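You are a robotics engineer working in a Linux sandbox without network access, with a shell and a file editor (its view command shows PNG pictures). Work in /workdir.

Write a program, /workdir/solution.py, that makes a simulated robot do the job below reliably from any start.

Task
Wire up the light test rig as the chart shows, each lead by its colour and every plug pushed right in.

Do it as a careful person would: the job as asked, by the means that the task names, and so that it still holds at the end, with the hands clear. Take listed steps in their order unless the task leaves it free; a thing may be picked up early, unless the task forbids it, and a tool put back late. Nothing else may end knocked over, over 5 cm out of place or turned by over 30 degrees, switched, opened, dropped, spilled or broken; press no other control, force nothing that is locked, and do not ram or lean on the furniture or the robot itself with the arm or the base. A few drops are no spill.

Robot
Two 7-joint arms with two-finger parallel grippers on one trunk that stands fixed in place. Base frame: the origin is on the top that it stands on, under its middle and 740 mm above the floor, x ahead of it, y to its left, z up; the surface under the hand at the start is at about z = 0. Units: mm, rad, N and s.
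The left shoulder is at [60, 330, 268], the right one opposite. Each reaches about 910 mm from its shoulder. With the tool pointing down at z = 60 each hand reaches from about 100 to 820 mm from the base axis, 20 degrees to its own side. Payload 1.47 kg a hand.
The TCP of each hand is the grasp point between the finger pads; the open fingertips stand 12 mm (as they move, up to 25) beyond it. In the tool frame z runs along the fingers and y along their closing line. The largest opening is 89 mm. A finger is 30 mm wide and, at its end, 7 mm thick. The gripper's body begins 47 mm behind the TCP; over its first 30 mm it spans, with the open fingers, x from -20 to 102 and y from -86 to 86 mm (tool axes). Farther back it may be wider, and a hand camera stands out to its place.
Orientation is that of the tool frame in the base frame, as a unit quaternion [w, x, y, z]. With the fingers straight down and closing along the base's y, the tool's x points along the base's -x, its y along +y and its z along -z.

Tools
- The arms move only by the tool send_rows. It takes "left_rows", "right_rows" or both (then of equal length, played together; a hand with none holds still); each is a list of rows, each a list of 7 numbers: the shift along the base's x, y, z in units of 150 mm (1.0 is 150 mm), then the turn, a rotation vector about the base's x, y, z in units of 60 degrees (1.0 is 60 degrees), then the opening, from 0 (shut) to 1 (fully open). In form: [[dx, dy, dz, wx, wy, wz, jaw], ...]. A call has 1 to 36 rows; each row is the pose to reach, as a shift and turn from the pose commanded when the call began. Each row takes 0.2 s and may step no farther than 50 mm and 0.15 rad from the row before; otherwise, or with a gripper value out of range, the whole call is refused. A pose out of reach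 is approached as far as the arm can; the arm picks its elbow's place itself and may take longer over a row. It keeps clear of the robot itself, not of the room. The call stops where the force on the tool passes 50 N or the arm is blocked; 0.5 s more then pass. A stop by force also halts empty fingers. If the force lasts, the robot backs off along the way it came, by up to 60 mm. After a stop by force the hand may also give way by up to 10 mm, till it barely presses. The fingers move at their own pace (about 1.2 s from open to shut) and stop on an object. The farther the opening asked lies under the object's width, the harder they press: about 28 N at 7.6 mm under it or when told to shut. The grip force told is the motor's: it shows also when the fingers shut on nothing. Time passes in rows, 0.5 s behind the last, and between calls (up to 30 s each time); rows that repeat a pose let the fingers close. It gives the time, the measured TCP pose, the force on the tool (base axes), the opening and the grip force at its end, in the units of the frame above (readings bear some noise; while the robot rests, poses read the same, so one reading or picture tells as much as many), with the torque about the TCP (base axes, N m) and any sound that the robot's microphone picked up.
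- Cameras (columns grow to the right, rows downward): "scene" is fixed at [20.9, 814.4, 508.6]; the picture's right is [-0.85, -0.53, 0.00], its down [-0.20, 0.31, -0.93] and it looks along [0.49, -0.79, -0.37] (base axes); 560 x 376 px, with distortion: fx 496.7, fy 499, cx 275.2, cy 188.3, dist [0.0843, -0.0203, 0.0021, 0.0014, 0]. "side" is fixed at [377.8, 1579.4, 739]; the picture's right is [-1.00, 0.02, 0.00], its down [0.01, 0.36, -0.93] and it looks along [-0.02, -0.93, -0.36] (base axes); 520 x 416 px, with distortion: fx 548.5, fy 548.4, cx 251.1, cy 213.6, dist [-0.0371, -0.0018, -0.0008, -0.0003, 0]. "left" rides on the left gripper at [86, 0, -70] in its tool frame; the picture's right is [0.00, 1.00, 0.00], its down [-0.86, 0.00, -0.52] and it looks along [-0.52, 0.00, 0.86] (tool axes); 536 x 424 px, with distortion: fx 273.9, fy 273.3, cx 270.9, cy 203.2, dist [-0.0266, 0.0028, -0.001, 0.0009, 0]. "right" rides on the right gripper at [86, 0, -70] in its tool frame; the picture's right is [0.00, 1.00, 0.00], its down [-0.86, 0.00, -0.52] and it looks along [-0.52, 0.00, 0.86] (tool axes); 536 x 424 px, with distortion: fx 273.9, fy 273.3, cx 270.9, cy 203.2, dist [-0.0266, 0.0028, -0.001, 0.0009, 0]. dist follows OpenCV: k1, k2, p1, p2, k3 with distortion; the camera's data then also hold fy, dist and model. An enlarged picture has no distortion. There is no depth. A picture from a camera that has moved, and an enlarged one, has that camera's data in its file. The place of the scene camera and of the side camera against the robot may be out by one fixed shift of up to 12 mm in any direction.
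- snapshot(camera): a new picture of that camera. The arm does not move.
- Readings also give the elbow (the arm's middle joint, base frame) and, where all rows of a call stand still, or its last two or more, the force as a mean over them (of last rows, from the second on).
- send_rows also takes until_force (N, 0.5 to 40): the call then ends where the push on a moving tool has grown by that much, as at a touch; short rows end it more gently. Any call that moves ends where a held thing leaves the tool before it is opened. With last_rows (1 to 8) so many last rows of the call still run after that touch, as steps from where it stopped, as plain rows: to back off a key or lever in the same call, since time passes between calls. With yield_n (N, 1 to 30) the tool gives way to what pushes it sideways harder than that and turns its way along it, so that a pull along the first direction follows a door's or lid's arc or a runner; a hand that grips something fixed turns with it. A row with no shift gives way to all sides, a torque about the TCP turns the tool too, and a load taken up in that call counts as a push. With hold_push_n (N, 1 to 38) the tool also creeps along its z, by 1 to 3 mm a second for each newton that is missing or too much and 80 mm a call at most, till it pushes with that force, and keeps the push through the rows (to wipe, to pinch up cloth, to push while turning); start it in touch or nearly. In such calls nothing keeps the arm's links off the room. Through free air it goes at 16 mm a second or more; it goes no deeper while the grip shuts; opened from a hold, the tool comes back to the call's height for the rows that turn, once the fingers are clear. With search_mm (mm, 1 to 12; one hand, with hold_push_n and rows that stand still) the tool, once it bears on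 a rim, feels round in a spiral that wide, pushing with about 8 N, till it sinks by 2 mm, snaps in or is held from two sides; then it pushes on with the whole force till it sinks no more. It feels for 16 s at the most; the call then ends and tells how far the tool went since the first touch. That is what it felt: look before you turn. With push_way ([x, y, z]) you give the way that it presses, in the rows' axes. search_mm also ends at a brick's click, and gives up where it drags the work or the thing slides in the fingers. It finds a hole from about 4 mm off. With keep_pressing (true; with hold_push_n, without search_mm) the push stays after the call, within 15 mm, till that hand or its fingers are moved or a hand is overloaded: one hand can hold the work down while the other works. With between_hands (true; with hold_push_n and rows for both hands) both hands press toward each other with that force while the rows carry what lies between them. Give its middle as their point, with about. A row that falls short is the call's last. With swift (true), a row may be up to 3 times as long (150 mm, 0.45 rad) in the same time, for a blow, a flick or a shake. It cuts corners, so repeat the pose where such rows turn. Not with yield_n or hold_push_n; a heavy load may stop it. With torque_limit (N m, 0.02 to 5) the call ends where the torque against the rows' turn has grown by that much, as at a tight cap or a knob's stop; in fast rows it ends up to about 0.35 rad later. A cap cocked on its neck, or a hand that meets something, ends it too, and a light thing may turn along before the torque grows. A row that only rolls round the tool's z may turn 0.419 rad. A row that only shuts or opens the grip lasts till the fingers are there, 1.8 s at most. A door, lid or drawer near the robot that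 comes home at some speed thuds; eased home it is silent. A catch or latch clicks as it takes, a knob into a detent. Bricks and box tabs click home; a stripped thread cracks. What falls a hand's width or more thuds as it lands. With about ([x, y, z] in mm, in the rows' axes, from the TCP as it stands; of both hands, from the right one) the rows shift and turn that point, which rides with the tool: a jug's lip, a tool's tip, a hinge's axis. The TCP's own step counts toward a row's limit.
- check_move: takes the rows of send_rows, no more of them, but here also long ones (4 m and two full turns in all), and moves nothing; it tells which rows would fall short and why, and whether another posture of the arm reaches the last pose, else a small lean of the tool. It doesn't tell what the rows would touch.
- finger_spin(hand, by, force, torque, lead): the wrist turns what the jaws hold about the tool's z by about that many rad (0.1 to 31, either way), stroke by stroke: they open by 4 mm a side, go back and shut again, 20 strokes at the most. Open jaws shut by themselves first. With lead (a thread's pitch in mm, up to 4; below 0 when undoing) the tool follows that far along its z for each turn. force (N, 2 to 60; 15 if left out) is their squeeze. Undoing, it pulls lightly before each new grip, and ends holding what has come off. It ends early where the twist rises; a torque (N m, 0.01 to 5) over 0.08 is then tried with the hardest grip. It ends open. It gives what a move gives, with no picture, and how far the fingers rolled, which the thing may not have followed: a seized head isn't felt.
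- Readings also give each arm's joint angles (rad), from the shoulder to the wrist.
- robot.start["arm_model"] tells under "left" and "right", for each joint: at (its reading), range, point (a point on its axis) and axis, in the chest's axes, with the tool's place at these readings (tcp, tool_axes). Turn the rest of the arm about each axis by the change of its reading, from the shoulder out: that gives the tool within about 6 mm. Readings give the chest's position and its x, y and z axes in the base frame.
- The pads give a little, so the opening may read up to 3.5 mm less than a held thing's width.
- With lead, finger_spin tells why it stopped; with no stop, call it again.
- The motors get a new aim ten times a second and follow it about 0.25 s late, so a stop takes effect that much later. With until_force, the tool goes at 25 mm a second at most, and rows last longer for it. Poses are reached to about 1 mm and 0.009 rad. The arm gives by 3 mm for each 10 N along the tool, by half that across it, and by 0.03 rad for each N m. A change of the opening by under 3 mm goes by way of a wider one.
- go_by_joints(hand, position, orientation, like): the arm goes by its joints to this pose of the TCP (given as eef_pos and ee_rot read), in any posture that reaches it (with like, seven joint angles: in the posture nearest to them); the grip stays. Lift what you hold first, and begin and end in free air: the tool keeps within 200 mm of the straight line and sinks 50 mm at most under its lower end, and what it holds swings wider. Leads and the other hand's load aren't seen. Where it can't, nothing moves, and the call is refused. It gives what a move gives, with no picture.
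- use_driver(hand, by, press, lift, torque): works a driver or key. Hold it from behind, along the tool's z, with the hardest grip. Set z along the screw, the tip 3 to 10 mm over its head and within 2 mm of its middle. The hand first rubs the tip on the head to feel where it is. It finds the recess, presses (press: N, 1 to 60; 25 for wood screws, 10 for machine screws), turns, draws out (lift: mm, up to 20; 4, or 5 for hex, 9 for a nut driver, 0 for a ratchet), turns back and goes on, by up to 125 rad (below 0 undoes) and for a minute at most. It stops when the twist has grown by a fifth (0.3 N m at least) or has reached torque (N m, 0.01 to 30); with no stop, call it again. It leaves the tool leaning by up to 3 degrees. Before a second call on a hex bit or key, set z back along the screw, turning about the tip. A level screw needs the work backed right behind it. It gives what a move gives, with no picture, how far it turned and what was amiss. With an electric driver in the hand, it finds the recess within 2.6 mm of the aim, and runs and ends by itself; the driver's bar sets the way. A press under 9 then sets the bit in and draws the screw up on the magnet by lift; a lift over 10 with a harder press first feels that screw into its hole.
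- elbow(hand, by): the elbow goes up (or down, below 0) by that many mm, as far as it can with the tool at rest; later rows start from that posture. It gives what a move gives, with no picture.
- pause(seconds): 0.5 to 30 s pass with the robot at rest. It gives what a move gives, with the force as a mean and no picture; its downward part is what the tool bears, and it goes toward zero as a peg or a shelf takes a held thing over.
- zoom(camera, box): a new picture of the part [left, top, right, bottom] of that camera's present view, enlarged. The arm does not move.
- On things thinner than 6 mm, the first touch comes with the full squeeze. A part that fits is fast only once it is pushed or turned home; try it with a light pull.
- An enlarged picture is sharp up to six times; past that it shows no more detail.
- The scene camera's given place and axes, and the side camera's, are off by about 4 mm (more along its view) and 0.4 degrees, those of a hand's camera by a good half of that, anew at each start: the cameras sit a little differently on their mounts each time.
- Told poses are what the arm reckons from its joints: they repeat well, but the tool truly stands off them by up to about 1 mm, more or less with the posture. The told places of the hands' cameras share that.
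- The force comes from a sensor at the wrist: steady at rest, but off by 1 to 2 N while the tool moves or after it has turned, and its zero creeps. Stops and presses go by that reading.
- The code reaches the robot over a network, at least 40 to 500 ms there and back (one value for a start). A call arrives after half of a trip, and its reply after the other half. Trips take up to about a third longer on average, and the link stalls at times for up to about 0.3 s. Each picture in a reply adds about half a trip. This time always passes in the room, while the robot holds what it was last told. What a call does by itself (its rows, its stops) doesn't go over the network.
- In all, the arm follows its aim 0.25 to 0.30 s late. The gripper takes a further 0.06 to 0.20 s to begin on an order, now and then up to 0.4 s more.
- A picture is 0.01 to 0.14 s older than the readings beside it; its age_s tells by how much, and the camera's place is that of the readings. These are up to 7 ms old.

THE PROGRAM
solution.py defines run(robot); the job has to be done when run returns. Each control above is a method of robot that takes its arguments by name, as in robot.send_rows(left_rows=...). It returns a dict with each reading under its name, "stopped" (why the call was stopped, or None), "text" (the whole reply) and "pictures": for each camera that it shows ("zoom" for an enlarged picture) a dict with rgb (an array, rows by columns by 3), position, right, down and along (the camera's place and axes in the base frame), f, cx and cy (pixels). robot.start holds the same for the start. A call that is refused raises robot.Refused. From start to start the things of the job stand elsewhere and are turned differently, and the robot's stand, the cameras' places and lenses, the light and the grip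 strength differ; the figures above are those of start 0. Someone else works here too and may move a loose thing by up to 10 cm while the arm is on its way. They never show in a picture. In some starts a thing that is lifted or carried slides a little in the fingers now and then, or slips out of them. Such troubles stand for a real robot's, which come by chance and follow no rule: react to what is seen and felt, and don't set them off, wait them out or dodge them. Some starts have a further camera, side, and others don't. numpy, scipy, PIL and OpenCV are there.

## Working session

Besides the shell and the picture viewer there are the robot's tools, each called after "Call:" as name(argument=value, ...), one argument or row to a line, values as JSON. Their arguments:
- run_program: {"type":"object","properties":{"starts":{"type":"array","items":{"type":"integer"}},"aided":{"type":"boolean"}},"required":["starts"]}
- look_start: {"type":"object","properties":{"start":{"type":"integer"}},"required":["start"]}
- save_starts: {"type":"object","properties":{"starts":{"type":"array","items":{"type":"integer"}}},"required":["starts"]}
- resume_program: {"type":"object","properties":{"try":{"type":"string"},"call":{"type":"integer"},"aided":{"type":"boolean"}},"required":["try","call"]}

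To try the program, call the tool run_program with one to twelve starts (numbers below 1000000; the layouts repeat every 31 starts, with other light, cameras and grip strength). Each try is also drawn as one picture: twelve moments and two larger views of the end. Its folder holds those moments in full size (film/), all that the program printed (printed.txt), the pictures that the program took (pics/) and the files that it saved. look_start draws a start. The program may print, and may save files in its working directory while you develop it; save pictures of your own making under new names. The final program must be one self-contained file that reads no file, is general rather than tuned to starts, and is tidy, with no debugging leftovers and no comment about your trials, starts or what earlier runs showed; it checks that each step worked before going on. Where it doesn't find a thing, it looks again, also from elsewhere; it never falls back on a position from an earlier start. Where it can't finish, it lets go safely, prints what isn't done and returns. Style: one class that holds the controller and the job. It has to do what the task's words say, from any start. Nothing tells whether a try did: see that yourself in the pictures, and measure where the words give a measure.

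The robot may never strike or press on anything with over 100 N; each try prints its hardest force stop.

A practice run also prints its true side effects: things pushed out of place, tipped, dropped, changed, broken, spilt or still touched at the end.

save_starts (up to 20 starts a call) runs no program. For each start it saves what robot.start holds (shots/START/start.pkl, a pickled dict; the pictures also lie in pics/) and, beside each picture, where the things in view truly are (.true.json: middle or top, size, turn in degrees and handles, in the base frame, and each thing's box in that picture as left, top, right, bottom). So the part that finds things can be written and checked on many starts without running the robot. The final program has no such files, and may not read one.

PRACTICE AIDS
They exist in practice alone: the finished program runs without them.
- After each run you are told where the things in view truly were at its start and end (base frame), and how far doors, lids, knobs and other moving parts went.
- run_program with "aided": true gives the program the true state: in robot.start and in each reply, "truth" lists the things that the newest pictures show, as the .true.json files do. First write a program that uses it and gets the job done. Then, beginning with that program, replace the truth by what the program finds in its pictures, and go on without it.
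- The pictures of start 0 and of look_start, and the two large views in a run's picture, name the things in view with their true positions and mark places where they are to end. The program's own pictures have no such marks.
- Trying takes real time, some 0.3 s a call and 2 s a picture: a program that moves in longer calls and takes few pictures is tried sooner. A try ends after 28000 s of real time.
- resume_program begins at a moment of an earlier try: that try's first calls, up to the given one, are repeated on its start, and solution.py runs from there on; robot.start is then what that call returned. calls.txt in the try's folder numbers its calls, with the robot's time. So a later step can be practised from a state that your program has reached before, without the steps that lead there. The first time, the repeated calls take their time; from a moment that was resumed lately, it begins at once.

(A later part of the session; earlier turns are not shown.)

View /workdir/tmp/a.png

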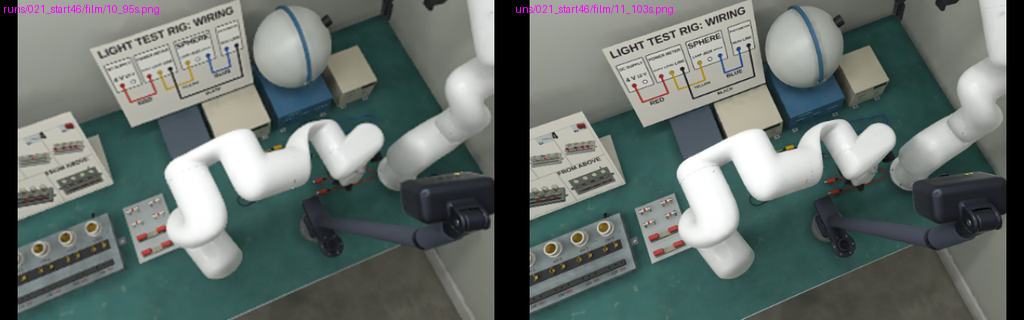

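```bash
cd /workdir && wc -l dev/p*.py && cat dev/p1.py
```

```text
  418 dev/p1.py
  117 dev/p2.py
  244 dev/p3.py
  495 dev/p4.py
 1274 total
"""Wire up the light test rig as its chart shows.

The hands look down on the bench to find the row of instruments, read the chart and locate the
sockets. Each plug is then pinched by its barrel, lined up by the hand's camera and pushed in
until it snaps and sits flush. A plug that cannot be pinched where it lies is first laid in the clear.

A pose is [x, y, z, yaw, tilt, roll] (mm, degrees) of the grip point between the fingertips. Yaw is
where a held plug points, tilt swings the fingers toward its pin, roll turns the hand about its axis.
"""
import itertools
import re
from types import SimpleNamespace as Item

import cv2
import numpy as np
from scipy import ndimage, signal
from scipy.sparse.csgraph import dijkstra
from scipy.spatial import cKDTree
from scipy.spatial.transform import Rotation

HANDS = ("left", "right")
MOST_STEPS = 60
AHEAD, LEFT, UP = np.eye(3)
DOWN = np.diag([-1.0, 1.0, -1.0])

# Joint angles of a raised arm: overlooking the bench, and ready to come down with the elbow on top or to either side.
PARK = np.array([0.12, -0.07, 0.0, 0.93, 0.15, 2.58, -2.76])
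READY = np.array([[0.0, -0.1, 0.0, 1.1, 0.0, 2.14, 0.0], [-0.9, -0.25, 0.9, 1.1, 0.0, 2.14, 0.0],
                  [0.9, -0.25, -0.9, 1.1, 0.0, 2.14, 0.0]])
FLANGE, REACH, RAISED = 266.0, 715.0, 480.0

# The gripper and how it holds a plug; the edges are those of an open fingertip, in the tool frame.
FULL_OPEN, PINCH_OPEN, CABLE_OPEN = 88.8, 25.0, 14.0
GRIP_DEPTH, TIP_BEYOND_GRIP, BARREL_BEYOND_GRIP = 19.5, 5.5, 7.0
TILT, GIVE, HOVER, PUSH_FORCES = 6.0, 2.5, 100.0, (18.0, 19.0, 21.0, 24.0)
ROLLS, SOCKET_ROLLS = (0, 5, -5, 10, -10, 15, -15), (0, -12, 12, -24, 24)
LAYING_GRIPS, LAYING_TURNS = (BARREL_BEYOND_GRIP, -6.0, -16.0), (0, 45, -45, 90, -90)
FINGERTIP_EDGES = (((11.3, 44.7, 11.6), (-11.0, 44.7, 11.6)), ((15.3, 45.9, 10.3), (15.3, 50.5, 10.3)),
                   ((-14.4, 44.7, 7.0), (-14.4, 44.7, -20.0)), ((16.5, 51.1, 7.0), (16.5, 51.1, -2.0)))

# The rig and its plugs; depths count from the instruments' fronts.
BOX_HEIGHT, BRACKET_DEPTH, CRAMPED = 104.0, 18.0, 75.0
SPHERE_SOCKET, SPHERE_DEPTH, SPHERE_HEIGHT, SPHERE_RADIUS = 6, 143.0, 255.0, 130.0
CHART_DEPTH, CHART_LEAN = 140.0, 20.0
DOTS_DEPTH, DOTS_HEIGHT, DOTS_FROM_FIRST_SOCKET, DOT_RADIUS = 203.0, 283.0, 93.0, 7.5
TRAY_BEYOND_FIRST_SOCKET, LOOP_REACH, SHORT_LEAD = 62.0, 220.0, 400.0
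SOCKETS, SOCKET_HEIGHT, RING_RADII = 10, 42.0, (6.25, 9.08)
BARREL_RADIUS, BARREL_HALF, CHAMFER, CABLE_RADIUS = 6.9, 14.0, 1.2, 2.0
RIMS = ((14.0, 6.9), (14.0, 6.9), (-12.8, 6.9), (-14.0, 5.8), (-14.0, 4.2))
PLUG_SPACING = (26.0, 10.0)
PIN_LENGTH = {"red": 9.5, "yellow": 9.5, "blue": 14.0, "black": 14.0}

# Colours as (log red/green, log blue/green).
COLOURS = tuple(PIN_LENGTH)
TINTS = {"bench": (-0.45, -0.06), "red": (1.0, -0.07), "yellow": (0.22, -1.15), "blue": (-0.48, 0.55),
         "black": (-0.03, 0.0)}
THIN_TINTS = {"red": (0.45, -0.07), "yellow": (0.05, -0.6)}

# Raised when a step does not work out; the job then looks again and carries on from what it sees.
Setback = RuntimeError


class WiringJob:
    """The arms' controller, the vision and the job itself."""

    def __init__(self, robot):
        self.robot = robot
        self.state = robot.start
        self.aim = {hand: self.tool(hand) for hand in HANDS}
        self.opening = {hand: FULL_OPEN for hand in HANDS}
        self.arms = {hand: self.arm_model(robot.start, hand) for hand in HANDS}
        self.face = None
        self.sockets, self.wiring, self.tried = [], [], []
        self.trail = {hand: [] for hand in HANDS}
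        self.lens_shift = {hand: np.zeros(3) for hand in HANDS}
        self.cameras = {}
        self.popped, self.lifted, self.rounds = False, set(), dict.fromkeys(COLOURS, 0)
        self.bumps = self.idle = 0

    # ------------------------------------------------------------------ poses and kinematics

    @staticmethod
    def heading(yaw):
        return np.array([np.cos(np.radians(yaw)), np.sin(np.radians(yaw)), 0.0])

    @staticmethod
    def yaw_of(way):
        return np.degrees(np.arctan2(way[1], way[0]))

    def offsets(self, points, origin, yaw):
        """How far points lie from an origin along a yaw and across it."""
        return (points - origin) @ np.array([self.heading(yaw), self.heading(yaw + 90)]).T

    @staticmethod
    def wrap(angle):
        return (angle + 180.0) % 360.0 - 180.0

    @staticmethod
    def shifted(pose, shift):
        return np.r_[pose[:3] + shift, pose[3:]]

    @staticmethod
    def turned(pose, turn):
        return pose + [0, 0, 0, turn, 0, 0]

    def drawn_back(self, pose, distance):
        return self.shifted(pose, -distance * self.frame(pose)[1][:, 2])

    @staticmethod
    def frame(pose):
        """The TCP and the tool's axes at a pose."""
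        axes = Rotation.from_euler("ZXY", [pose[3], pose[5], -pose[4]], degrees=True).as_matrix() @ DOWN
        return pose[:3] - GRIP_DEPTH * axes[:, 2], axes

    @staticmethod
    def pose_of(tcp, axes):
        yaw, roll, pitch = Rotation.from_matrix(axes @ DOWN).as_euler("ZXY", degrees=True)
        return np.r_[tcp + GRIP_DEPTH * axes[:, 2], yaw, -pitch, roll]

    def tool(self, hand):
        """The measured TCP and tool axes."""
        axes = Rotation.from_quat(np.roll(self.state[hand + "_ee_rot"], -1)).as_matrix()
        return np.array(self.state[hand + "_eef_pos"], float), axes

    def pose(self, hand):
        return self.pose_of(*self.tool(hand))

    def joints(self, hand):
        return np.array(self.state[hand + "_joint angles"], float)

    @staticmethod
    def arm_model(start, hand):
        model, chest = start["arm_model"][hand], np.array(start["chest position"])
        axis = np.array(model["axis"], float)
        return Item(at=np.array(model["at"]), limits=np.array(model["range"]).T,
                    point=np.array(model["point"]) + chest, axis=axis / np.linalg.norm(axis, axis=1)[:, None],
                    tcp=np.array(model["tcp"]) + chest, tool_axes=np.array(model["tool_axes"]).T)

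    def forward(self, hand, joints):
        """The TCP, the tool's axes, and a point and the axis of each joint."""
        arm = self.arms[hand]
        turn, shift = np.eye(3), np.zeros(3)
        points, axes = np.empty((7, 3)), np.empty((7, 3))
        for k, spin in enumerate(arm.axis * (joints - arm.at)[:, None]):
            points[k], axes[k] = turn @ arm.point[k] + shift, turn @ arm.axis[k]
            turn = turn @ cv2.Rodrigues(spin)[0]
            shift = points[k] - turn @ arm.point[k]
        return turn @ arm.tcp + shift, turn @ arm.tool_axes, points, axes

    def inverse(self, hand, joints, pose):
        """The joints that reach a nearby pose with the least motion, as the arm does; None if none do."""
        goal, goal_axes = self.frame(pose)
        low, high = self.arms[hand].limits
        for _ in range(8):
            tcp, tool_axes, points, axes = self.forward(hand, joints)
            error = np.r_[(goal - tcp) / 1000, cv2.Rodrigues(goal_axes @ tool_axes.T)[0].ravel()]
            if np.abs(error).max() < 1e-3:
                return joints
            jacobian = np.vstack([np.cross(axes, tcp - points).T / 1000, axes.T])
            step = jacobian.T @ np.linalg.solve(jacobian @ jacobian.T + 1e-4 * np.eye(6), error)
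            joints = np.clip(joints + step, low, high)
        return None

    # ------------------------------------------------------------------ keeping clear of the room

    @staticmethod
    def hand_balls(tcp, axes, opening):
        """Balls (x, y, z, radius) that cover the hand, and one that keeps its fingertips well above edges."""
        half = [(side * x, opening / 2 + y, z, 3) for side in (-1, 1)
                for x, y, z in ((8.5, 4, 22), (12.5, 9.5, 11), (12.5, 9.5, -15))]
        half += [(0, 43 + 0.43 * opening, -42 - 0.2 * opening, 10), (-12, 38, -59, 13), (12, 38, -59, 13),
                 (0, 18, -84, 36), (0, 12, -125, 38), (0, 0, -175, 42), (0, 42, -162, 12),
                 (-52, 15, -86, 5), (-52, 15, -114, 5), (93, 0, -82, 22), (0, 0, -240, 54), (5, 0, 55, 3)]
        balls = np.vstack([half, np.multiply(half, [1, -1, 1, 1])])
        return np.c_[tcp + balls[:, :3] @ axes.T, balls[:, 3]]

    def balls(self, hand, joints, opening):
        """Balls in the base frame that cover the hand and the wrist, and those that cover the arm."""
        tcp, tool_axes, points, axes = self.forward(hand, joints)
        elbow, wrist = points[3], points[5]
        back, outer = axes[4] * np.sign(axes[4] @ (elbow - wrist)), axes * np.sign(points[0][1])
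        near = [(wrist, 50), (wrist + 46 * outer[5], 47), (wrist + 65 * back + 50 * outer[5], 47)]
        arm = [(wrist + 125 * back + 20 * outer[5], 50), (wrist + 195 * back, 52), (points[2], 58), (elbow, 56),
               (elbow + 65 * outer[3], 56), (elbow - 90 * back + 55 * outer[3], 56), (elbow - 150 * back, 54)]
        near, arm = (np.array([[*centre, radius + 6 * self.bumps] for centre, radius in part]) for part in (near, arm))
        return np.vstack([self.hand_balls(tcp, tool_axes, opening), near]), arm

    def depth(self, points):
        """How far points lie behind the instruments' front faces."""
        return (points - self.face.point) @ self.face.inward

    def room_gap(self, balls):
        """The least gap between the balls and the mast, the instruments, the chart and the wall."""
        centres, (x, y, z, radius) = balls[:, :3], balls.T

        def outside(*sides):
            return np.linalg.norm(np.maximum(sides, 0), axis=0) + np.minimum(np.max(sides, axis=0), 0)

        gaps = [outside(np.hypot(x, y) - 54, z - 65), outside(abs(x) - 82, abs(y) - 26, z - 130),
                outside(x - 35 + 0.2 * z, abs(y) - 25)]
        if self.face is not None:
            depth, along = self.depth(centres), centres @ self.face.along
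            beside = along - (self.sockets[SPHERE_SOCKET].point @ self.face.along if self.sockets else along)
            gaps += [outside(-depth, z - BOX_HEIGHT), CHART_DEPTH + 0.3 * (z - BOX_HEIGHT) - depth, along - self.face.wall,
                     np.linalg.norm([depth - SPHERE_DEPTH, beside, z - SPHERE_HEIGHT], axis=0) - SPHERE_RADIUS]
        return np.min(np.min(gaps, axis=0) - radius)

    def fits(self, pose, opening):
        """Whether there is room for a hand at this pose."""
        return self.room_gap(self.hand_balls(*self.frame(pose), opening)) > 3

    def gap(self, hand, joints, opening, other):
        """The least gap between this arm and the room, the arms' columns and the other arm's balls."""
        near, arm = self.balls(hand, joints, opening)
        both = np.vstack([near, arm])
        columns = np.array([self.arms[h].point[0][:2] for h in HANDS])
        to_columns = np.linalg.norm(near[:, None, :2] - columns, axis=2).min(axis=1)
        to_columns = np.hypot(to_columns, np.maximum(near[:, 2] - 280, 0)) - 62 - near[:, 3]
        to_other = np.linalg.norm(both[:, None, :3] - other[:, :3], axis=2) - both[:, 3:] - other[:, 3]
        return min(self.room_gap(both), to_columns.min(), to_other.min())

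    def other_balls(self, hand):
        other = HANDS[1 - HANDS.index(hand)]
        return np.vstack([*self.balls(other, self.joints(other), self.opening[other]), [*self.arms[other].point[0], 82]])

    @staticmethod
    def steps(start, waypoints, pace=44.0):
        """Poses one row apart along straight legs; the steps shorten near the table."""
        poses = [np.asarray(start, float)]
        for goal in waypoints:
            begin, leg = poses[-1], goal - poses[-1]
            shares = np.linspace(0, 1, 41)
            stride = np.minimum(pace, 12 + 0.35 * np.maximum(begin[2] + shares[1:] * leg[2], 0))
            rate = np.maximum(np.linalg.norm(leg[:3]) / stride, (np.linalg.norm(leg[3:]) + 0.4 * abs(leg[4])) / 8.0)
            rows = np.r_[0, np.cumsum(rate + 1e-6) / 40]
            marks = np.linspace(0, rows[-1], int(np.ceil(rows[-1])) + 1)[1:]
            poses += [begin + share * leg for share in np.interp(marks, rows, shares)]
        return poses[1:]

    def rehearse(self, hand, start, joints, waypoints, opening, caution):
        """Play a path through the arm's model, with wider margins for more caution.
        Gives its cost and end, or None if it is not safe."""
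        other, (low, high) = self.other_balls(hand), self.arms[hand].limits
        gaps, cost = [self.gap(hand, joints, opening, other)], 0.0
        least_room = min(0.02 + 0.08 * caution, np.minimum(joints - low, high - joints).min() - 0.01)
        for pose in self.steps(start, waypoints):
            reached = self.inverse(hand, joints, pose)
            if reached is None:
                return None
            room, swing = np.minimum(reached - low, high - reached).min(), np.abs(reached - joints).max()
            gaps.append(self.gap(hand, reached, opening, other))
            if room < least_room or swing > 0.8 - 0.3 * caution or gaps[-1] < min(1.5 + 1.5 * caution, gaps[0] - 1):
                return None
            cost += 1 + 10 * max(swing - 0.25, 0) + 10 * max(0.2 - room, 0) + 0.2 * max(20 - gaps[-1], 0)
            joints = reached
        if min(gaps) < min(7 + 7 * caution, gaps[0] - 2, gaps[-1] - 2):
            return None
        return Item(ready=None, start=start, waypoints=list(waypoints), end=waypoints[-1], joints=joints, cost=cost)

    def detours(self, hand, begin, end):
        """Sets of waypoints between two poses, the plainest first. A long, low way arches over the leads."""
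        middle = (begin + end) / 2
        outward = (middle[:3] - self.arms[hand].point[0]) * [1, 1, 0]
        if middle[2] > 140 or np.linalg.norm(end[:3] - begin[:3]) < 160:
            yield []
        middle[2] = max(middle[2], 140)
        for shift in (-30 * AHEAD, 70 * outward / np.linalg.norm(outward), -90 * AHEAD):
            yield [self.shifted(middle, shift)]
        yield [self.shifted(pose, [-70, 0, 20]) for pose in (begin, end)]

    def route(self, hand, goals, opening, after=None, lead_in=(), allowed=None, direct=False):
        """A safe path through lead_in and on through goals, or None if there is none. It begins where the hand is,
        or where the route `after` ends."""
        start, joints = (self.pose(hand), self.joints(hand)) if after is None else (after.end, after.joints)
        shoulder = self.arms[hand].point[0]
        if not all(self.fits(goal, opening) and np.linalg.norm(self.drawn_back(goal, FLANGE)[:3] - shoulder) < REACH
                   for goal in goals):
            return None
        begin = lead_in[-1] if len(lead_in) else start
        turn = self.wrap(goals[0][3] - begin[3])
        for turn in [turn] if abs(turn) < 145 else [turn, turn - np.copysign(360, turn)]:
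            ahead = [self.turned(goal, begin[3] + turn - goals[0][3]) for goal in goals]
            for via in [[]] if direct else self.detours(hand, begin, ahead[0]):
                waypoints = [*lead_in, *via, *ahead]
                if allowed is None or all(allowed(pose) for pose in self.steps(start, waypoints)):
                    path = self.rehearse(hand, start, joints, waypoints, opening, caution=after is not None)
                    if path is not None:
                        return path
        return None

    def ready_postures(self, hand, pose):
        """Raised postures in line with a pose, from which the arm can come down to it."""
        arm = self.arms[hand]
        way, sense = self.drawn_back(pose, FLANGE)[:3] - arm.point[0], arm.axis[0][2]
        bearing = np.arctan2(way[1], way[0])
        roll = np.radians(self.wrap(180 - sense * (pose[3] - np.degrees(bearing))))
        for posture, roll in itertools.product(READY, [roll] if abs(roll) < 2.6 else np.copysign(2.6, [roll, -roll])):
            joints = posture + [sense * bearing, 0, 0, 0, 0, 0, roll]
            yield Item(joints=joints, end=self.pose_of(*self.forward(hand, joints)[:2]))

    def can_swing(self, hand, start, end):
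        """Whether there is room to turn the joints evenly from one posture to another."""
        other = self.other_balls(hand)
        postures = np.linspace(start, end, int(np.abs(end - start).max() / 0.15) + 2)
        gaps = [self.gap(hand, joints, FULL_OPEN, other) for joints in postures]
        return min(gaps) > min(15, gaps[0] - 2)

    def descents(self, hand, goals, opening):
        """The ways for a raised arm to swing to a ready posture and come down through goals."""
        for ready in self.ready_postures(hand, goals[0]):
            path = self.route(hand, goals, opening, ready)
            if path and self.can_swing(hand, self.joints(hand), ready.joints):
                path.ready = ready.joints
                yield path

    # ------------------------------------------------------------------ moving

    def rows_to(self, hand, poses):
        tcp, axes = self.aim[hand]
        return [np.r_[(goal - tcp) / 150, Rotation.from_matrix(goal_axes @ axes.T).as_rotvec(degrees=True) / 60,
                      self.opening[hand] / FULL_OPEN].tolist() for goal, goal_axes in map(self.frame, poses)]

    def sounds(self):
        """What was heard of the plugs in the last move: one snaps as it goes home and pops as it comes out."""
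        return re.findall("snap|pop", self.state["text"].partition("heard:")[2].partition("\n")[0])

    def send(self, hand, poses, **options):
        """Play poses as rows and keep track of the commanded pose. Gives why it stopped, or None."""
        for first in range(0, len(poses), 36):
            part = poses[first:first + 36]
            self.state = self.robot.send_rows(**{hand + "_rows": self.rows_to(hand, part)}, **options)
            self.aim[hand] = self.frame(part[-1])
            self.popped |= "pop" in self.sounds()
            self.bumps += "blocked" in (self.state["stopped"] or "")
            short = np.linalg.norm(self.tool(hand)[0] - self.aim[hand][0]) > 8
            if self.state["stopped"] or short or "hold_push_n" in options:
                self.aim[hand] = self.tool(hand)
                return self.state["stopped"] or ("the arm fell short" if short else None)
        return None

    def move(self, hand, start, waypoints, pace, **options):
        """Go through waypoints whose yaw counts on from that of start, a pose near the present one."""
        aim = self.pose_of(*self.aim[hand])
        aim[3] = start[3] + self.wrap(aim[3] - start[3])
        poses = self.steps(aim, waypoints, pace)
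        stop = self.send(hand, poses, **options)
        misses = [np.linalg.norm(pose[:3] - self.pose(hand)[:3]) for pose in poses]
        self.trail[hand] += [aim, *poses[:np.argmin(misses) if stop else -1]]
        return stop

    def nudge(self, hand, pose, pace=20.0, **options):
        """A short straight move."""
        return self.move(hand, pose, [pose], pace, **options)

    def follow(self, hand, path, pace=44.0, legs=None):
        """Follow a path, or so many of its legs."""
        if path is None:
            raise Setback(f"no safe way for the {hand} arm")
        if path.ready is not None:
            self.swing(hand, path.ready)
        stop = self.move(hand, path.start, path.waypoints[:legs], pace)
        if stop:
            raise Setback(stop)

    def approach(self, hand, goals, opening):
        """A way for an empty hand through goals: straight across if it is low and can, else after going up."""
        here = Item(end=self.pose(hand), joints=self.joints(hand))
        path = here.end[2] < RAISED and self.route(hand, goals, opening, here)
        if path:
            return path
        self.park(hand)
        return next(self.descents(hand, goals, opening), None)

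    def go(self, hand, pose):
        self.follow(hand, self.approach(hand, [pose], self.opening[hand]))

    def set_opening(self, hand, opening):
        self.opening[hand] = opening
        self.send(hand, [self.pose_of(*self.aim[hand])])

    def swing(self, hand, joints):
        """Go to a posture by the joints, in free air."""
        tcp, axes = self.forward(hand, joints)[:2]
        if np.abs(joints - self.joints(hand)).max() < 0.2 and np.linalg.norm(tcp - self.tool(hand)[0]) < 5:
            return
        if not self.can_swing(hand, self.joints(hand), joints):
            raise Setback(f"no room to swing the {hand} arm")
        self.state = self.robot.go_by_joints(hand=hand, position=tcp.tolist(), like=joints.tolist(),
                                             orientation=np.roll(Rotation.from_matrix(axes).as_quat(), 1).tolist())
        self.aim[hand], self.trail[hand] = self.tool(hand) if self.state["stopped"] else (tcp, axes), []
        self.popped |= "pop" in self.sounds()
        if self.state["stopped"]:
            raise Setback(self.state["stopped"])

    def retrace(self, hand):
        """Take an empty hand back up the way that it came down, keeping above the leads."""
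        poses = np.array([self.pose(hand), *self.trail[hand][::-1]])
        poses[:, 2], poses[:, 3] = np.maximum(poses[:, 2], 70), np.unwrap(poses[:, 3], period=360)
        self.follow(hand, Item(ready=None, start=poses[0], waypoints=poses))

    def park(self, hand):
        """Take an empty hand up to where it overlooks the bench."""
        pose, opening = self.pose(hand), self.opening[hand]
        if pose[2] < RAISED:
            rise = np.clip(76 - pose[2], 0, 50)
            leaning = self.drawn_back(pose + [0, 0, 0, 0, 6, 0], rise)
            lifts = [[leaning], [self.drawn_back(pose, rise)], [self.shifted(pose, rise * UP)]]
            lifts += [[leaning, self.shifted(leaning, [-70, aside, 30])] for aside in (140, -140)]
            exits = [ready.end for ready in self.ready_postures(hand, pose)]
            exits += [self.shifted(pose, [ahead, 0, 120]) for ahead in (-80, 0, 80)]
            paths = (self.route(hand, [end], opening, lead_in=lift) for end in exits for lift in lifts)
            path = next((path for path in paths if path and self.can_swing(hand, path.joints, PARK)), None)
            if path:
                self.follow(hand, path)
            else:
                self.retrace(hand)
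        self.swing(hand, PARK)
```

```bash
cd /workdir && sed -n 1,330p dev/p4.py
```

```text
    # ------------------------------------------------------------------ planning

    @staticmethod
    def pin_way(tilt):
        """Where the pin of a plug that was pinched with this tilt points, in the tool frame."""
        return np.array([-np.cos(np.radians(tilt)), 0.0, np.sin(np.radians(tilt))])

    def holding(self, hold, centre, yaw, roll):
        """The pose that puts the held point at centre."""
        pose = np.r_[centre, yaw, hold.tilt, roll]
        return self.shifted(pose, -self.frame(pose)[1] @ hold.offset)

    def crowding(self, bench, colour, pose, radius):
        """The leads that lie where the fingertips come down about a thing of this colour and radius, and for each
        whether it may lie across the thing: it touches that, and has been lifted or shows on both its sides.
        Near the rig a lead may hang in the air, and then it shows farther ahead than it is."""
        ahead, found = 17 + np.clip((130 + self.depth(pose[:3])) / 4, 0, 20), {}
        for name, points in bench.covered.items():
            along, across = self.offsets(points, pose[:3], pose[3]).T
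            gaps = abs(across) - radius
            beside = (gaps > (5 if name == colour else 2)) & (gaps < 11 + 0.45 * radius) & (abs(along) < 37)
            under = beside & (along > -17) & (along < (ahead if self.plugged(name) else 17))
            if under.sum() > 7:
                both_sides = min((across[beside] > 0).sum(), (across[beside] < 0).sum()) > 5
                found[name] = gaps[under].min() < 7 and (name in self.lifted or both_sides)
        return found

    @staticmethod
    def sure_plugs(bench):
        return [plug for plug in bench.plugs if plug.score > 0.78]

    def hemmed_in(self, bench, plug, pose):
        """Whether another plug is in the way of the fingers."""
        others = [(other.point, other.yaw) for other in self.sure_plugs(bench)
                  if np.linalg.norm(other.point - plug.point) > 10]
        others += [(socket.point - 22 * self.face.inward, self.face.yaw) for socket in self.wiring if socket.seated]
        return any(np.all(abs(self.offsets(point + length * self.heading(yaw), pose[:3], pose[3])) < (19, 25))
                   for point, yaw in others for length in range(-20, 21, 5))

    def pinches(self, bench, plug, length=BARREL_BEYOND_GRIP, bearing=0):
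        """The grips on a lying plug's barrel that there is room for, the most upright first. The plug's middle is
        a length beyond the grip, its yaw a bearing from the hand's. The fingertips stay above what lies beside it."""
        upright = np.r_[plug.point - length * self.heading(plug.yaw), plug.yaw - bearing, 0, 0]
        crowd = self.crowding(bench, plug.colour, upright, BARREL_RADIUS)
        if self.hemmed_in(bench, plug, upright) or any(crowd.values()):
            return
        floor = 2 * CABLE_RADIUS * bool(crowd)
        for roll in ROLLS[:1] if floor else ROLLS:
            tilt, lean = 2 if floor else max(TILT - abs(roll) / 2, 0), np.radians(abs(roll))
            lowest = (TIP_BEYOND_GRIP + 0.2 * tilt) * np.cos(lean) + (PINCH_OPEN / 2 + 6.5) * np.sin(lean)
            shallower = (lowest + floor + 0.8 - BARREL_RADIUS) / np.cos(lean)
            hold = Item(offset=length * self.heading(bearing)[0] * self.pin_way(tilt) + [0, 0, shallower], tilt=tilt)
            pose = self.holding(hold, plug.point, upright[3], roll)
            if self.fits(pose, PINCH_OPEN):
                yield Item(plug=plug, pose=pose, hold=hold, length=length, bearing=bearing, take=self.pinch_plug)

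    def times_tried(self, grip):
        return sum(np.linalg.norm(grip.pose[:3] - pose[:3]) < max(6, grip.length / 4) for pose in self.tried)

    def fetches(self, hand, grip):
        return self.descents(hand, [self.drawn_back(grip.pose, HOVER), grip.pose], PINCH_OPEN)

    def plugged(self, colour):
        """The sockets that hold a plug of this lead."""
        return [socket for socket in self.wiring if socket.colour == colour and socket.seated]

    def span(self, colour):
        """How far apart a lead's sockets are."""
        return np.ptp([socket.point @ self.face.along for socket in self.wiring if socket.colour == colour])

    def tether(self, colour, length, start):
        """A test that a lead, taken up at start and a length from its loose plug, does not tug at its other end."""
        slack = max(SHORT_LEAD - 120, self.span(colour) + 90) - length
        reaches = [(socket.point, max(slack, 12 + np.linalg.norm(start - socket.point)))
                   for socket in self.plugged(colour)]
        return lambda pose: all(np.linalg.norm(pose[:3] - anchor) < reach for anchor, reach in reaches)

    def before_socket(self, hold, socket, standoff, roll):
        """The pose that holds the plug's pin a standoff in front of a socket. An upright hand leans back a little,
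        as much as it gives way in the push."""
        pin = Item(offset=hold.offset + (BARREL_HALF + PIN_LENGTH[socket.colour]) * self.pin_way(hold.tilt),
                   tilt=np.clip(TILT, hold.tilt, hold.tilt + GIVE))
        return self.holding(pin, socket.point - standoff * self.face.inward, self.face.yaw, roll)

    def route_to_socket(self, hand, hold, socket, after=None):
        """A way to lift a pinched plug and bring it to where the camera sees its socket past the fingers."""
        start = self.pose(hand) if after is None else after.end
        allowed = self.tether(socket.colour, 0, start[:3])
        lift = [self.drawn_back(start, 55)] if start[2] < HOVER else []
        near_side = np.copysign(47, (start[:3] - socket.point) @ self.face.along) * self.face.along
        for roll, side in itertools.product(SOCKET_ROLLS, (near_side, -near_side)):
            near, home = (self.before_socket(hold, socket, gap, roll) for gap in (6, -PIN_LENGTH[socket.colour]))
            above = self.shifted(near, 32 * UP - 8 * self.face.inward)
            path = self.fits(home, PINCH_OPEN) and self.route(hand, [self.shifted(above, side)], 14, after, lift, allowed)
            if path and self.route(hand, [above, near, home - [0, 0, 0, 0, GIVE, 0]], PINCH_OPEN, path, direct=True):
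                path.cost += abs(roll) / 2
                return path
        return None

    def plans(self, hand, bench, plug, socket):
        """The ways for a hand to pinch a plug and bring it to a socket, the most upright pinch first."""
        for grip in self.pinches(bench, plug):
            fetch = None
            for fetch in self.fetches(hand, grip) if self.times_tried(grip) < 2 else []:
                carry = self.route_to_socket(hand, grip.hold, socket, fetch)
                if carry:
                    yield Item(hand=hand, grip=grip, socket=socket, fetch=fetch, twin=None,
                               cost=fetch.cost / 3 + carry.cost + 2 * abs(grip.pose[5]))
            if fetch:
                return

    def plan_plugging(self, bench, lead):
        """The cheapest way for either hand to bring one of a lead's plugs to one of its sockets, or None.
        The outer socket goes first, as only one hand may reach it, and the lead's ends had better not cross.
        A twin plug that lies too near the rig for the hands is hoisted away from there on the way."""
        def side(thing, pair, yaw):
            return (thing.point - np.mean([one.point for one in pair], axis=0)) @ self.heading(yaw + 90)

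        def cost(plan):
            plug, socket = plan.grip.plug, plan.socket
            crossed = side(plug, lead.plugs, plug.yaw) * side(socket, lead.sockets, self.face.yaw) < 0
            stranded = plan.twin is not None and not self.route_to_hoist(bench, plan, plan.fetch)
            return plan.cost - 0.4 * abs(socket.point[1]) + 15 * crossed + 60 * stranded

        plans = [plan for hand, plug, socket in itertools.product(HANDS, lead.plugs, lead.sockets)
                 for plan in itertools.islice(self.plans(hand, bench, plug, socket), 1)]
        for plan, twin in itertools.product(plans, lead.plugs):
            if twin is not plan.grip.plug and self.depth(twin.point) > -CRAMPED:
                plan.twin = twin
        return min(plans, key=cost, default=None)

    def covers(self, colour, plug):
        """How likely a lead's loop, once both its ends are in, is to lie across a loose plug of another lead."""
        ends = [(socket.point - plug.point) @ self.face.along for socket in self.wiring if socket.colour == colour]
        aside, before = max(min(ends), -max(ends)), -self.depth(plug.point)
        return np.clip((60 - aside) / 40, 0, 1) * np.clip((LOOP_REACH - before) / 120, 0, 1)

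    def leads(self, bench):
        """The colour, loose plugs and free sockets of each unfinished lead, in the order of the work: a lead that is
        begun, then those whose plugs the others would cover, and last a long one, which sweeps the bench.
        One that has made no headway waits for the others."""
        leads = []
        for colour in COLOURS:
            sockets = [socket for socket in self.free_sockets() if socket.colour == colour]
            plugs = [plug for plug in bench.plugs if plug.colour == colour][:len(sockets)]
            if sockets:
                rank = (self.rounds[colour] // 7, len(sockets), self.span(colour) > LOOP_REACH)
                leads.append(Item(colour=colour, plugs=plugs, sockets=sockets, rank=rank))

        def risk(order):
            return sum(self.covers(first.colour, plug) + 10 * (first.rank > later.rank)
                       for first, later in itertools.combinations(order, 2) for plug in later.plugs)

        return min(itertools.permutations(leads), key=risk)

    # ------------------------------------------------------------------ plugging in

    def lower_onto(self, hand, pose):
        """Bring the open fingers down to a pose, gently at the end. Gives how far above it they were stopped."""
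        self.follow(hand, self.route(hand, [self.drawn_back(pose, 18)], self.opening[hand], direct=True))
        self.nudge(hand, pose, pace=4, until_force=5)
        return self.pose(hand)[2] - pose[2]

    def shut(self, hand):
        self.set_opening(hand, 0.0)
        return self.state[hand + "_gripper_width"]

    def see_plug(self, hand, plug):
        """Look again at the plug under the hand, which may have been moved meanwhile. Gives it and its surroundings."""
        view = self.look(hand, plug.point, 45)
        patch = self.find_leads(view, plug.point - 60, (120, 120))
        self.note("hover", *[(p.colour, p.point[:2], p.yaw, p.score) for p in patch.plugs])
        for seen in patch.plugs:
            if (seen.colour == plug.colour and np.linalg.norm(seen.point - plug.point) < 14
                    and abs(self.wrap(seen.yaw - plug.yaw)) < 25):
                return self.refine_plug(view, seen), patch
        raise Setback(f"the {plug.colour} plug is not where it was seen")

    def pinch_plug(self, hand, grip):
        """From above a plug, come down and pinch its barrel. Gives the hold."""
        plug, patch = self.see_plug(hand, grip.plug)
        poses = [pinch.pose for pinch in self.pinches(patch, plug, grip.length, grip.bearing)]
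        pose = min(poses, key=lambda pose: abs(pose[5] - grip.pose[5]), default=None)
        self.note("pinch", pose)
        if pose is None or self.lower_onto(hand, pose) > 3:
            raise Setback(f"something is in the fingers' way beside the {plug.colour} plug")
        if abs(pose[5]) > 6:
            self.set_opening(hand, 17.0)
            self.nudge(hand, self.drawn_back(pose, -3.5), pace=1, until_force=4)
        if not 12 < self.shut(hand) < 15.2:
            raise Setback(f"the fingers did not close on the {plug.colour} plug alone")
        offset = (plug.point - self.pose(hand)[:3]) @ self.tool(hand)[1]
        return Item(offset=offset * [1, 0, 1], tilt=self.pose(hand)[4])

    def settle(self, hand, pose):
        """Go to a nearby pose and take out what the arm falls short of it."""
        aim = pose
        for _ in range(3):
            stop = self.nudge(hand, aim, pace=12)
            if stop:
                raise Setback(stop)
            error = pose[:3] - self.pose(hand)[:3]
            if np.linalg.norm(np.cross(error, self.face.inward)) < 0.5:
                return
            aim = self.shifted(aim, 0.9 * error)

    def check_hold(self, hand, hold):
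        """The hold as it is now, or None if the plug has slid too far to be pushed in."""
        if self.state[hand + "_gripper_width"] < 10:
            raise Setback("the plug slipped out of the fingers")
        hold = self.see_hold(hand, hold)
        proud = hold.offset @ self.pin_way(hold.tilt)
        return hold if hold.found > 0.3 and 3 < proud < 13 and -6 < hold.tilt < 32 else None

    def insert(self, hand, hold, socket, force):
        """Line the held plug up with its socket and push it in. Gives whether it snapped home."""
        roll = self.pose(hand)[5]
        point, found = self.see_socket(hand, socket)
        if found < 0.35:
            self.nudge(hand, self.shifted(self.pose(hand), 20 * UP - 20 * self.face.inward))
            point, found = self.see_socket(hand, socket)
        if found > 0.35:
            socket.point = point - self.depth(point) * self.face.inward
        near, home = (self.before_socket(hold, socket, gap, roll) for gap in (3, -PIN_LENGTH[socket.colour]))
        if not self.fits(home, 2 * BARREL_RADIUS):
            return False
        self.nudge(hand, self.shifted(near, 15 * UP - 5 * self.face.inward))
        self.settle(hand, near)
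        self.send(hand, [self.pose_of(*self.aim[hand])] * 8, hold_push_n=force, push_way=self.face.inward.tolist(),
                  search_mm=4)
        self.note("pushed", self.sounds()[-1:] == ["snap"], (self.pose(hand) - near)[0] - 3, self.pose(hand) - near)
        if self.sounds()[-1:] == ["snap"]:
            return True
        gone = (self.pose(hand) - near)[:3] @ self.face.inward
        self.nudge(hand, self.shifted(self.pose(hand), -(gone + 8) * self.face.inward), pace=4)
        return False

    def seated_pinch(self, socket, roll):
        """The grip on the plug in a socket."""
        hold = Item(offset=BARREL_BEYOND_GRIP * self.pin_way(TILT) - [0, 0, 1], tilt=TILT)
        return Item(plug=Item(colour=socket.colour, point=socket.point), hold=hold, length=BARREL_BEYOND_GRIP, bearing=0,
                    pose=self.before_socket(hold, socket, -PIN_LENGTH[socket.colour], roll), take=self.draw_out)

    def press_home(self, hand, socket, pose):
        """From above a socket, feel whether it holds a plug, and press that in until it goes no farther."""
        if self.lower_onto(hand, pose) < 5:
            socket.seated = self.shut(hand) > 10
            if socket.seated:
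                self.nudge(hand, self.shifted(pose, 16 * self.face.inward), pace=1.2, until_force=14)
            self.note("pressed", socket.number, socket.seated, self.pose(hand)[0] - pose[0])
            self.set_opening(hand, PINCH_OPEN)
        self.nudge(hand, self.drawn_back(pose, 45))

    def draw_out(self, hand, grip):
        """From above a lead's one plugged-in end, pinch the plug and pull it out. Gives the hold."""
        if self.lower_onto(hand, grip.pose) > 5:
            raise Setback(f"something is in the fingers' way at the {grip.plug.colour} plug's socket")
        self.shut(hand)
        self.plugged(grip.plug.colour)[0].seated = False
        self.nudge(hand, self.shifted(grip.pose, -30 * self.face.inward), pace=3)
        self.popped = False
        if self.state[hand + "_gripper_width"] < 10:
            raise Setback(f"the {grip.plug.colour} plug is not in the fingers")
        return grip.hold

    def plug_in(self, hand, hold, socket):
        """Carry the held plug to its socket and push it in, with the hand leaning as the plug lies in it.
        Gives whether it is in."""
        for force in PUSH_FORCES:
            carry = hold and not socket.seated and self.route_to_socket(hand, hold, socket)
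            if not carry:
                break
            self.follow(hand, carry)
            planned, hold = hold, self.check_hold(hand, hold)
            if hold and abs(hold.tilt - planned.tilt) < 7:
                socket.seated = self.insert(hand, hold, socket, force)
        return socket.seated

    # ------------------------------------------------------------------ laying a plug in the clear

    @staticmethod
    def lengths_along(cable, origin):
        """How far along a cable each of its points is from an origin; the way may skip short hidden pieces."""
        tree = cKDTree(np.vstack([origin, cable])[:, :2])
        steps = tree.sparse_distance_matrix(tree, 45).tocsr()
        steps.data += 2 * np.maximum(steps.data - 18, 0)
        return dijkstra(steps, indices=0)[1:]

    def grips(self, bench, plug):
        """Grips on a plug's barrel, and then on its cable, nearest first."""
        for length, bearing in itertools.product(LAYING_GRIPS, (0, 180)):
            yield from itertools.islice(self.pinches(bench, plug, length, bearing), 3)
        cable = bench.covered[plug.colour]
        for other in self.sure_plugs(bench):
            cable = cable[np.linalg.norm(cable - other.point, axis=1) > 20]
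        lengths = 25 + self.lengths_along(cable, plug.point - 25 * self.heading(plug.yaw))
        places = [Item(point=point, yaw=0, score=-length) for point, length in zip(cable, lengths) if 46 < length < 300]
        for place in self.distinct(places, 9):
            piece = cable[np.linalg.norm(cable - place.point, axis=1) < 11]
            for yaw in self.yaw_of(np.linalg.svd(piece - piece.mean(axis=0))[2][0]) + np.array([0, 180]):
                pose = np.r_[piece.mean(axis=0)[:2], TIP_BEYOND_GRIP - 1, yaw, 0, 0]
                if len(piece) > 7 and not self.crowding(bench, plug.colour, pose, CABLE_RADIUS):
                    yield Item(plug=plug, pose=pose, length=-place.score, take=self.pinch_cable,
                               bearing=self.yaw_of(plug.point - pose[:3]) - yaw)

    def free_spots(self, bench, plug, length, room):
        """Spots to lay a plug on with a length of cable behind it, best first:
        with room around them, close by, well away from the rig and in both hands' reach."""
        along, depths = self.face.along, np.arange(45 + room, 300, 15)
        spots = self.grid(self.face.point, -self.face.inward, depths, along, np.arange(-390, 391, 15))
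        spots = spots[self.on_open_bench(spots + (room + 25) * along) & self.on_open_bench(spots - 150 * along)]
        clutter = [points for colour, points in bench.covered.items() if colour != plug.colour]
        clutter += [other.point + np.outer([-25, 0, 25], self.heading(other.yaw))
                    for other in self.sure_plugs(bench) if other is not plug]
        scores = (8 * np.minimum(cKDTree(np.vstack(clutter)).query(spots)[0], room)
                  - np.linalg.norm(spots - plug.point, axis=1)
                  - 2 * np.maximum(110 + room + self.depth(spots), 0)
                  - 2 * np.maximum(abs(spots[:, 1]) - 180, 0) - 3 * np.maximum(200 + length - spots[:, 0], 0))
        allowed = self.tether(plug.colour, 0, plug.point)
        return self.distinct([Item(point=spot, yaw=0, score=score) for spot, score in zip(spots, scores)
                              if allowed(spot + 40 * UP)], 25)[:12]

    def route_to_clearing(self, hand, bench, grip, yaw, after=None):
        """A way to lift a held lead and lay it so that its plug trails onto a free spot with a given yaw."""
        start = self.pose(hand) if after is None else after.end
        allowed, length = self.tether(grip.plug.colour, grip.length, start[:3]), grip.length
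        for spot in self.free_spots(bench, grip.plug, length, 45):
            end = np.r_[spot.point - length * self.heading(yaw) + 11 * UP, yaw - grip.bearing, start[4], 0]
            top = np.r_[spot.point - min(length, 30) * self.heading(yaw) + (length / 2 + 55) * UP, end[3:]]
            path = self.on_open_bench(end[:3]) and self.route(hand, [top, end], PINCH_OPEN, after,
```

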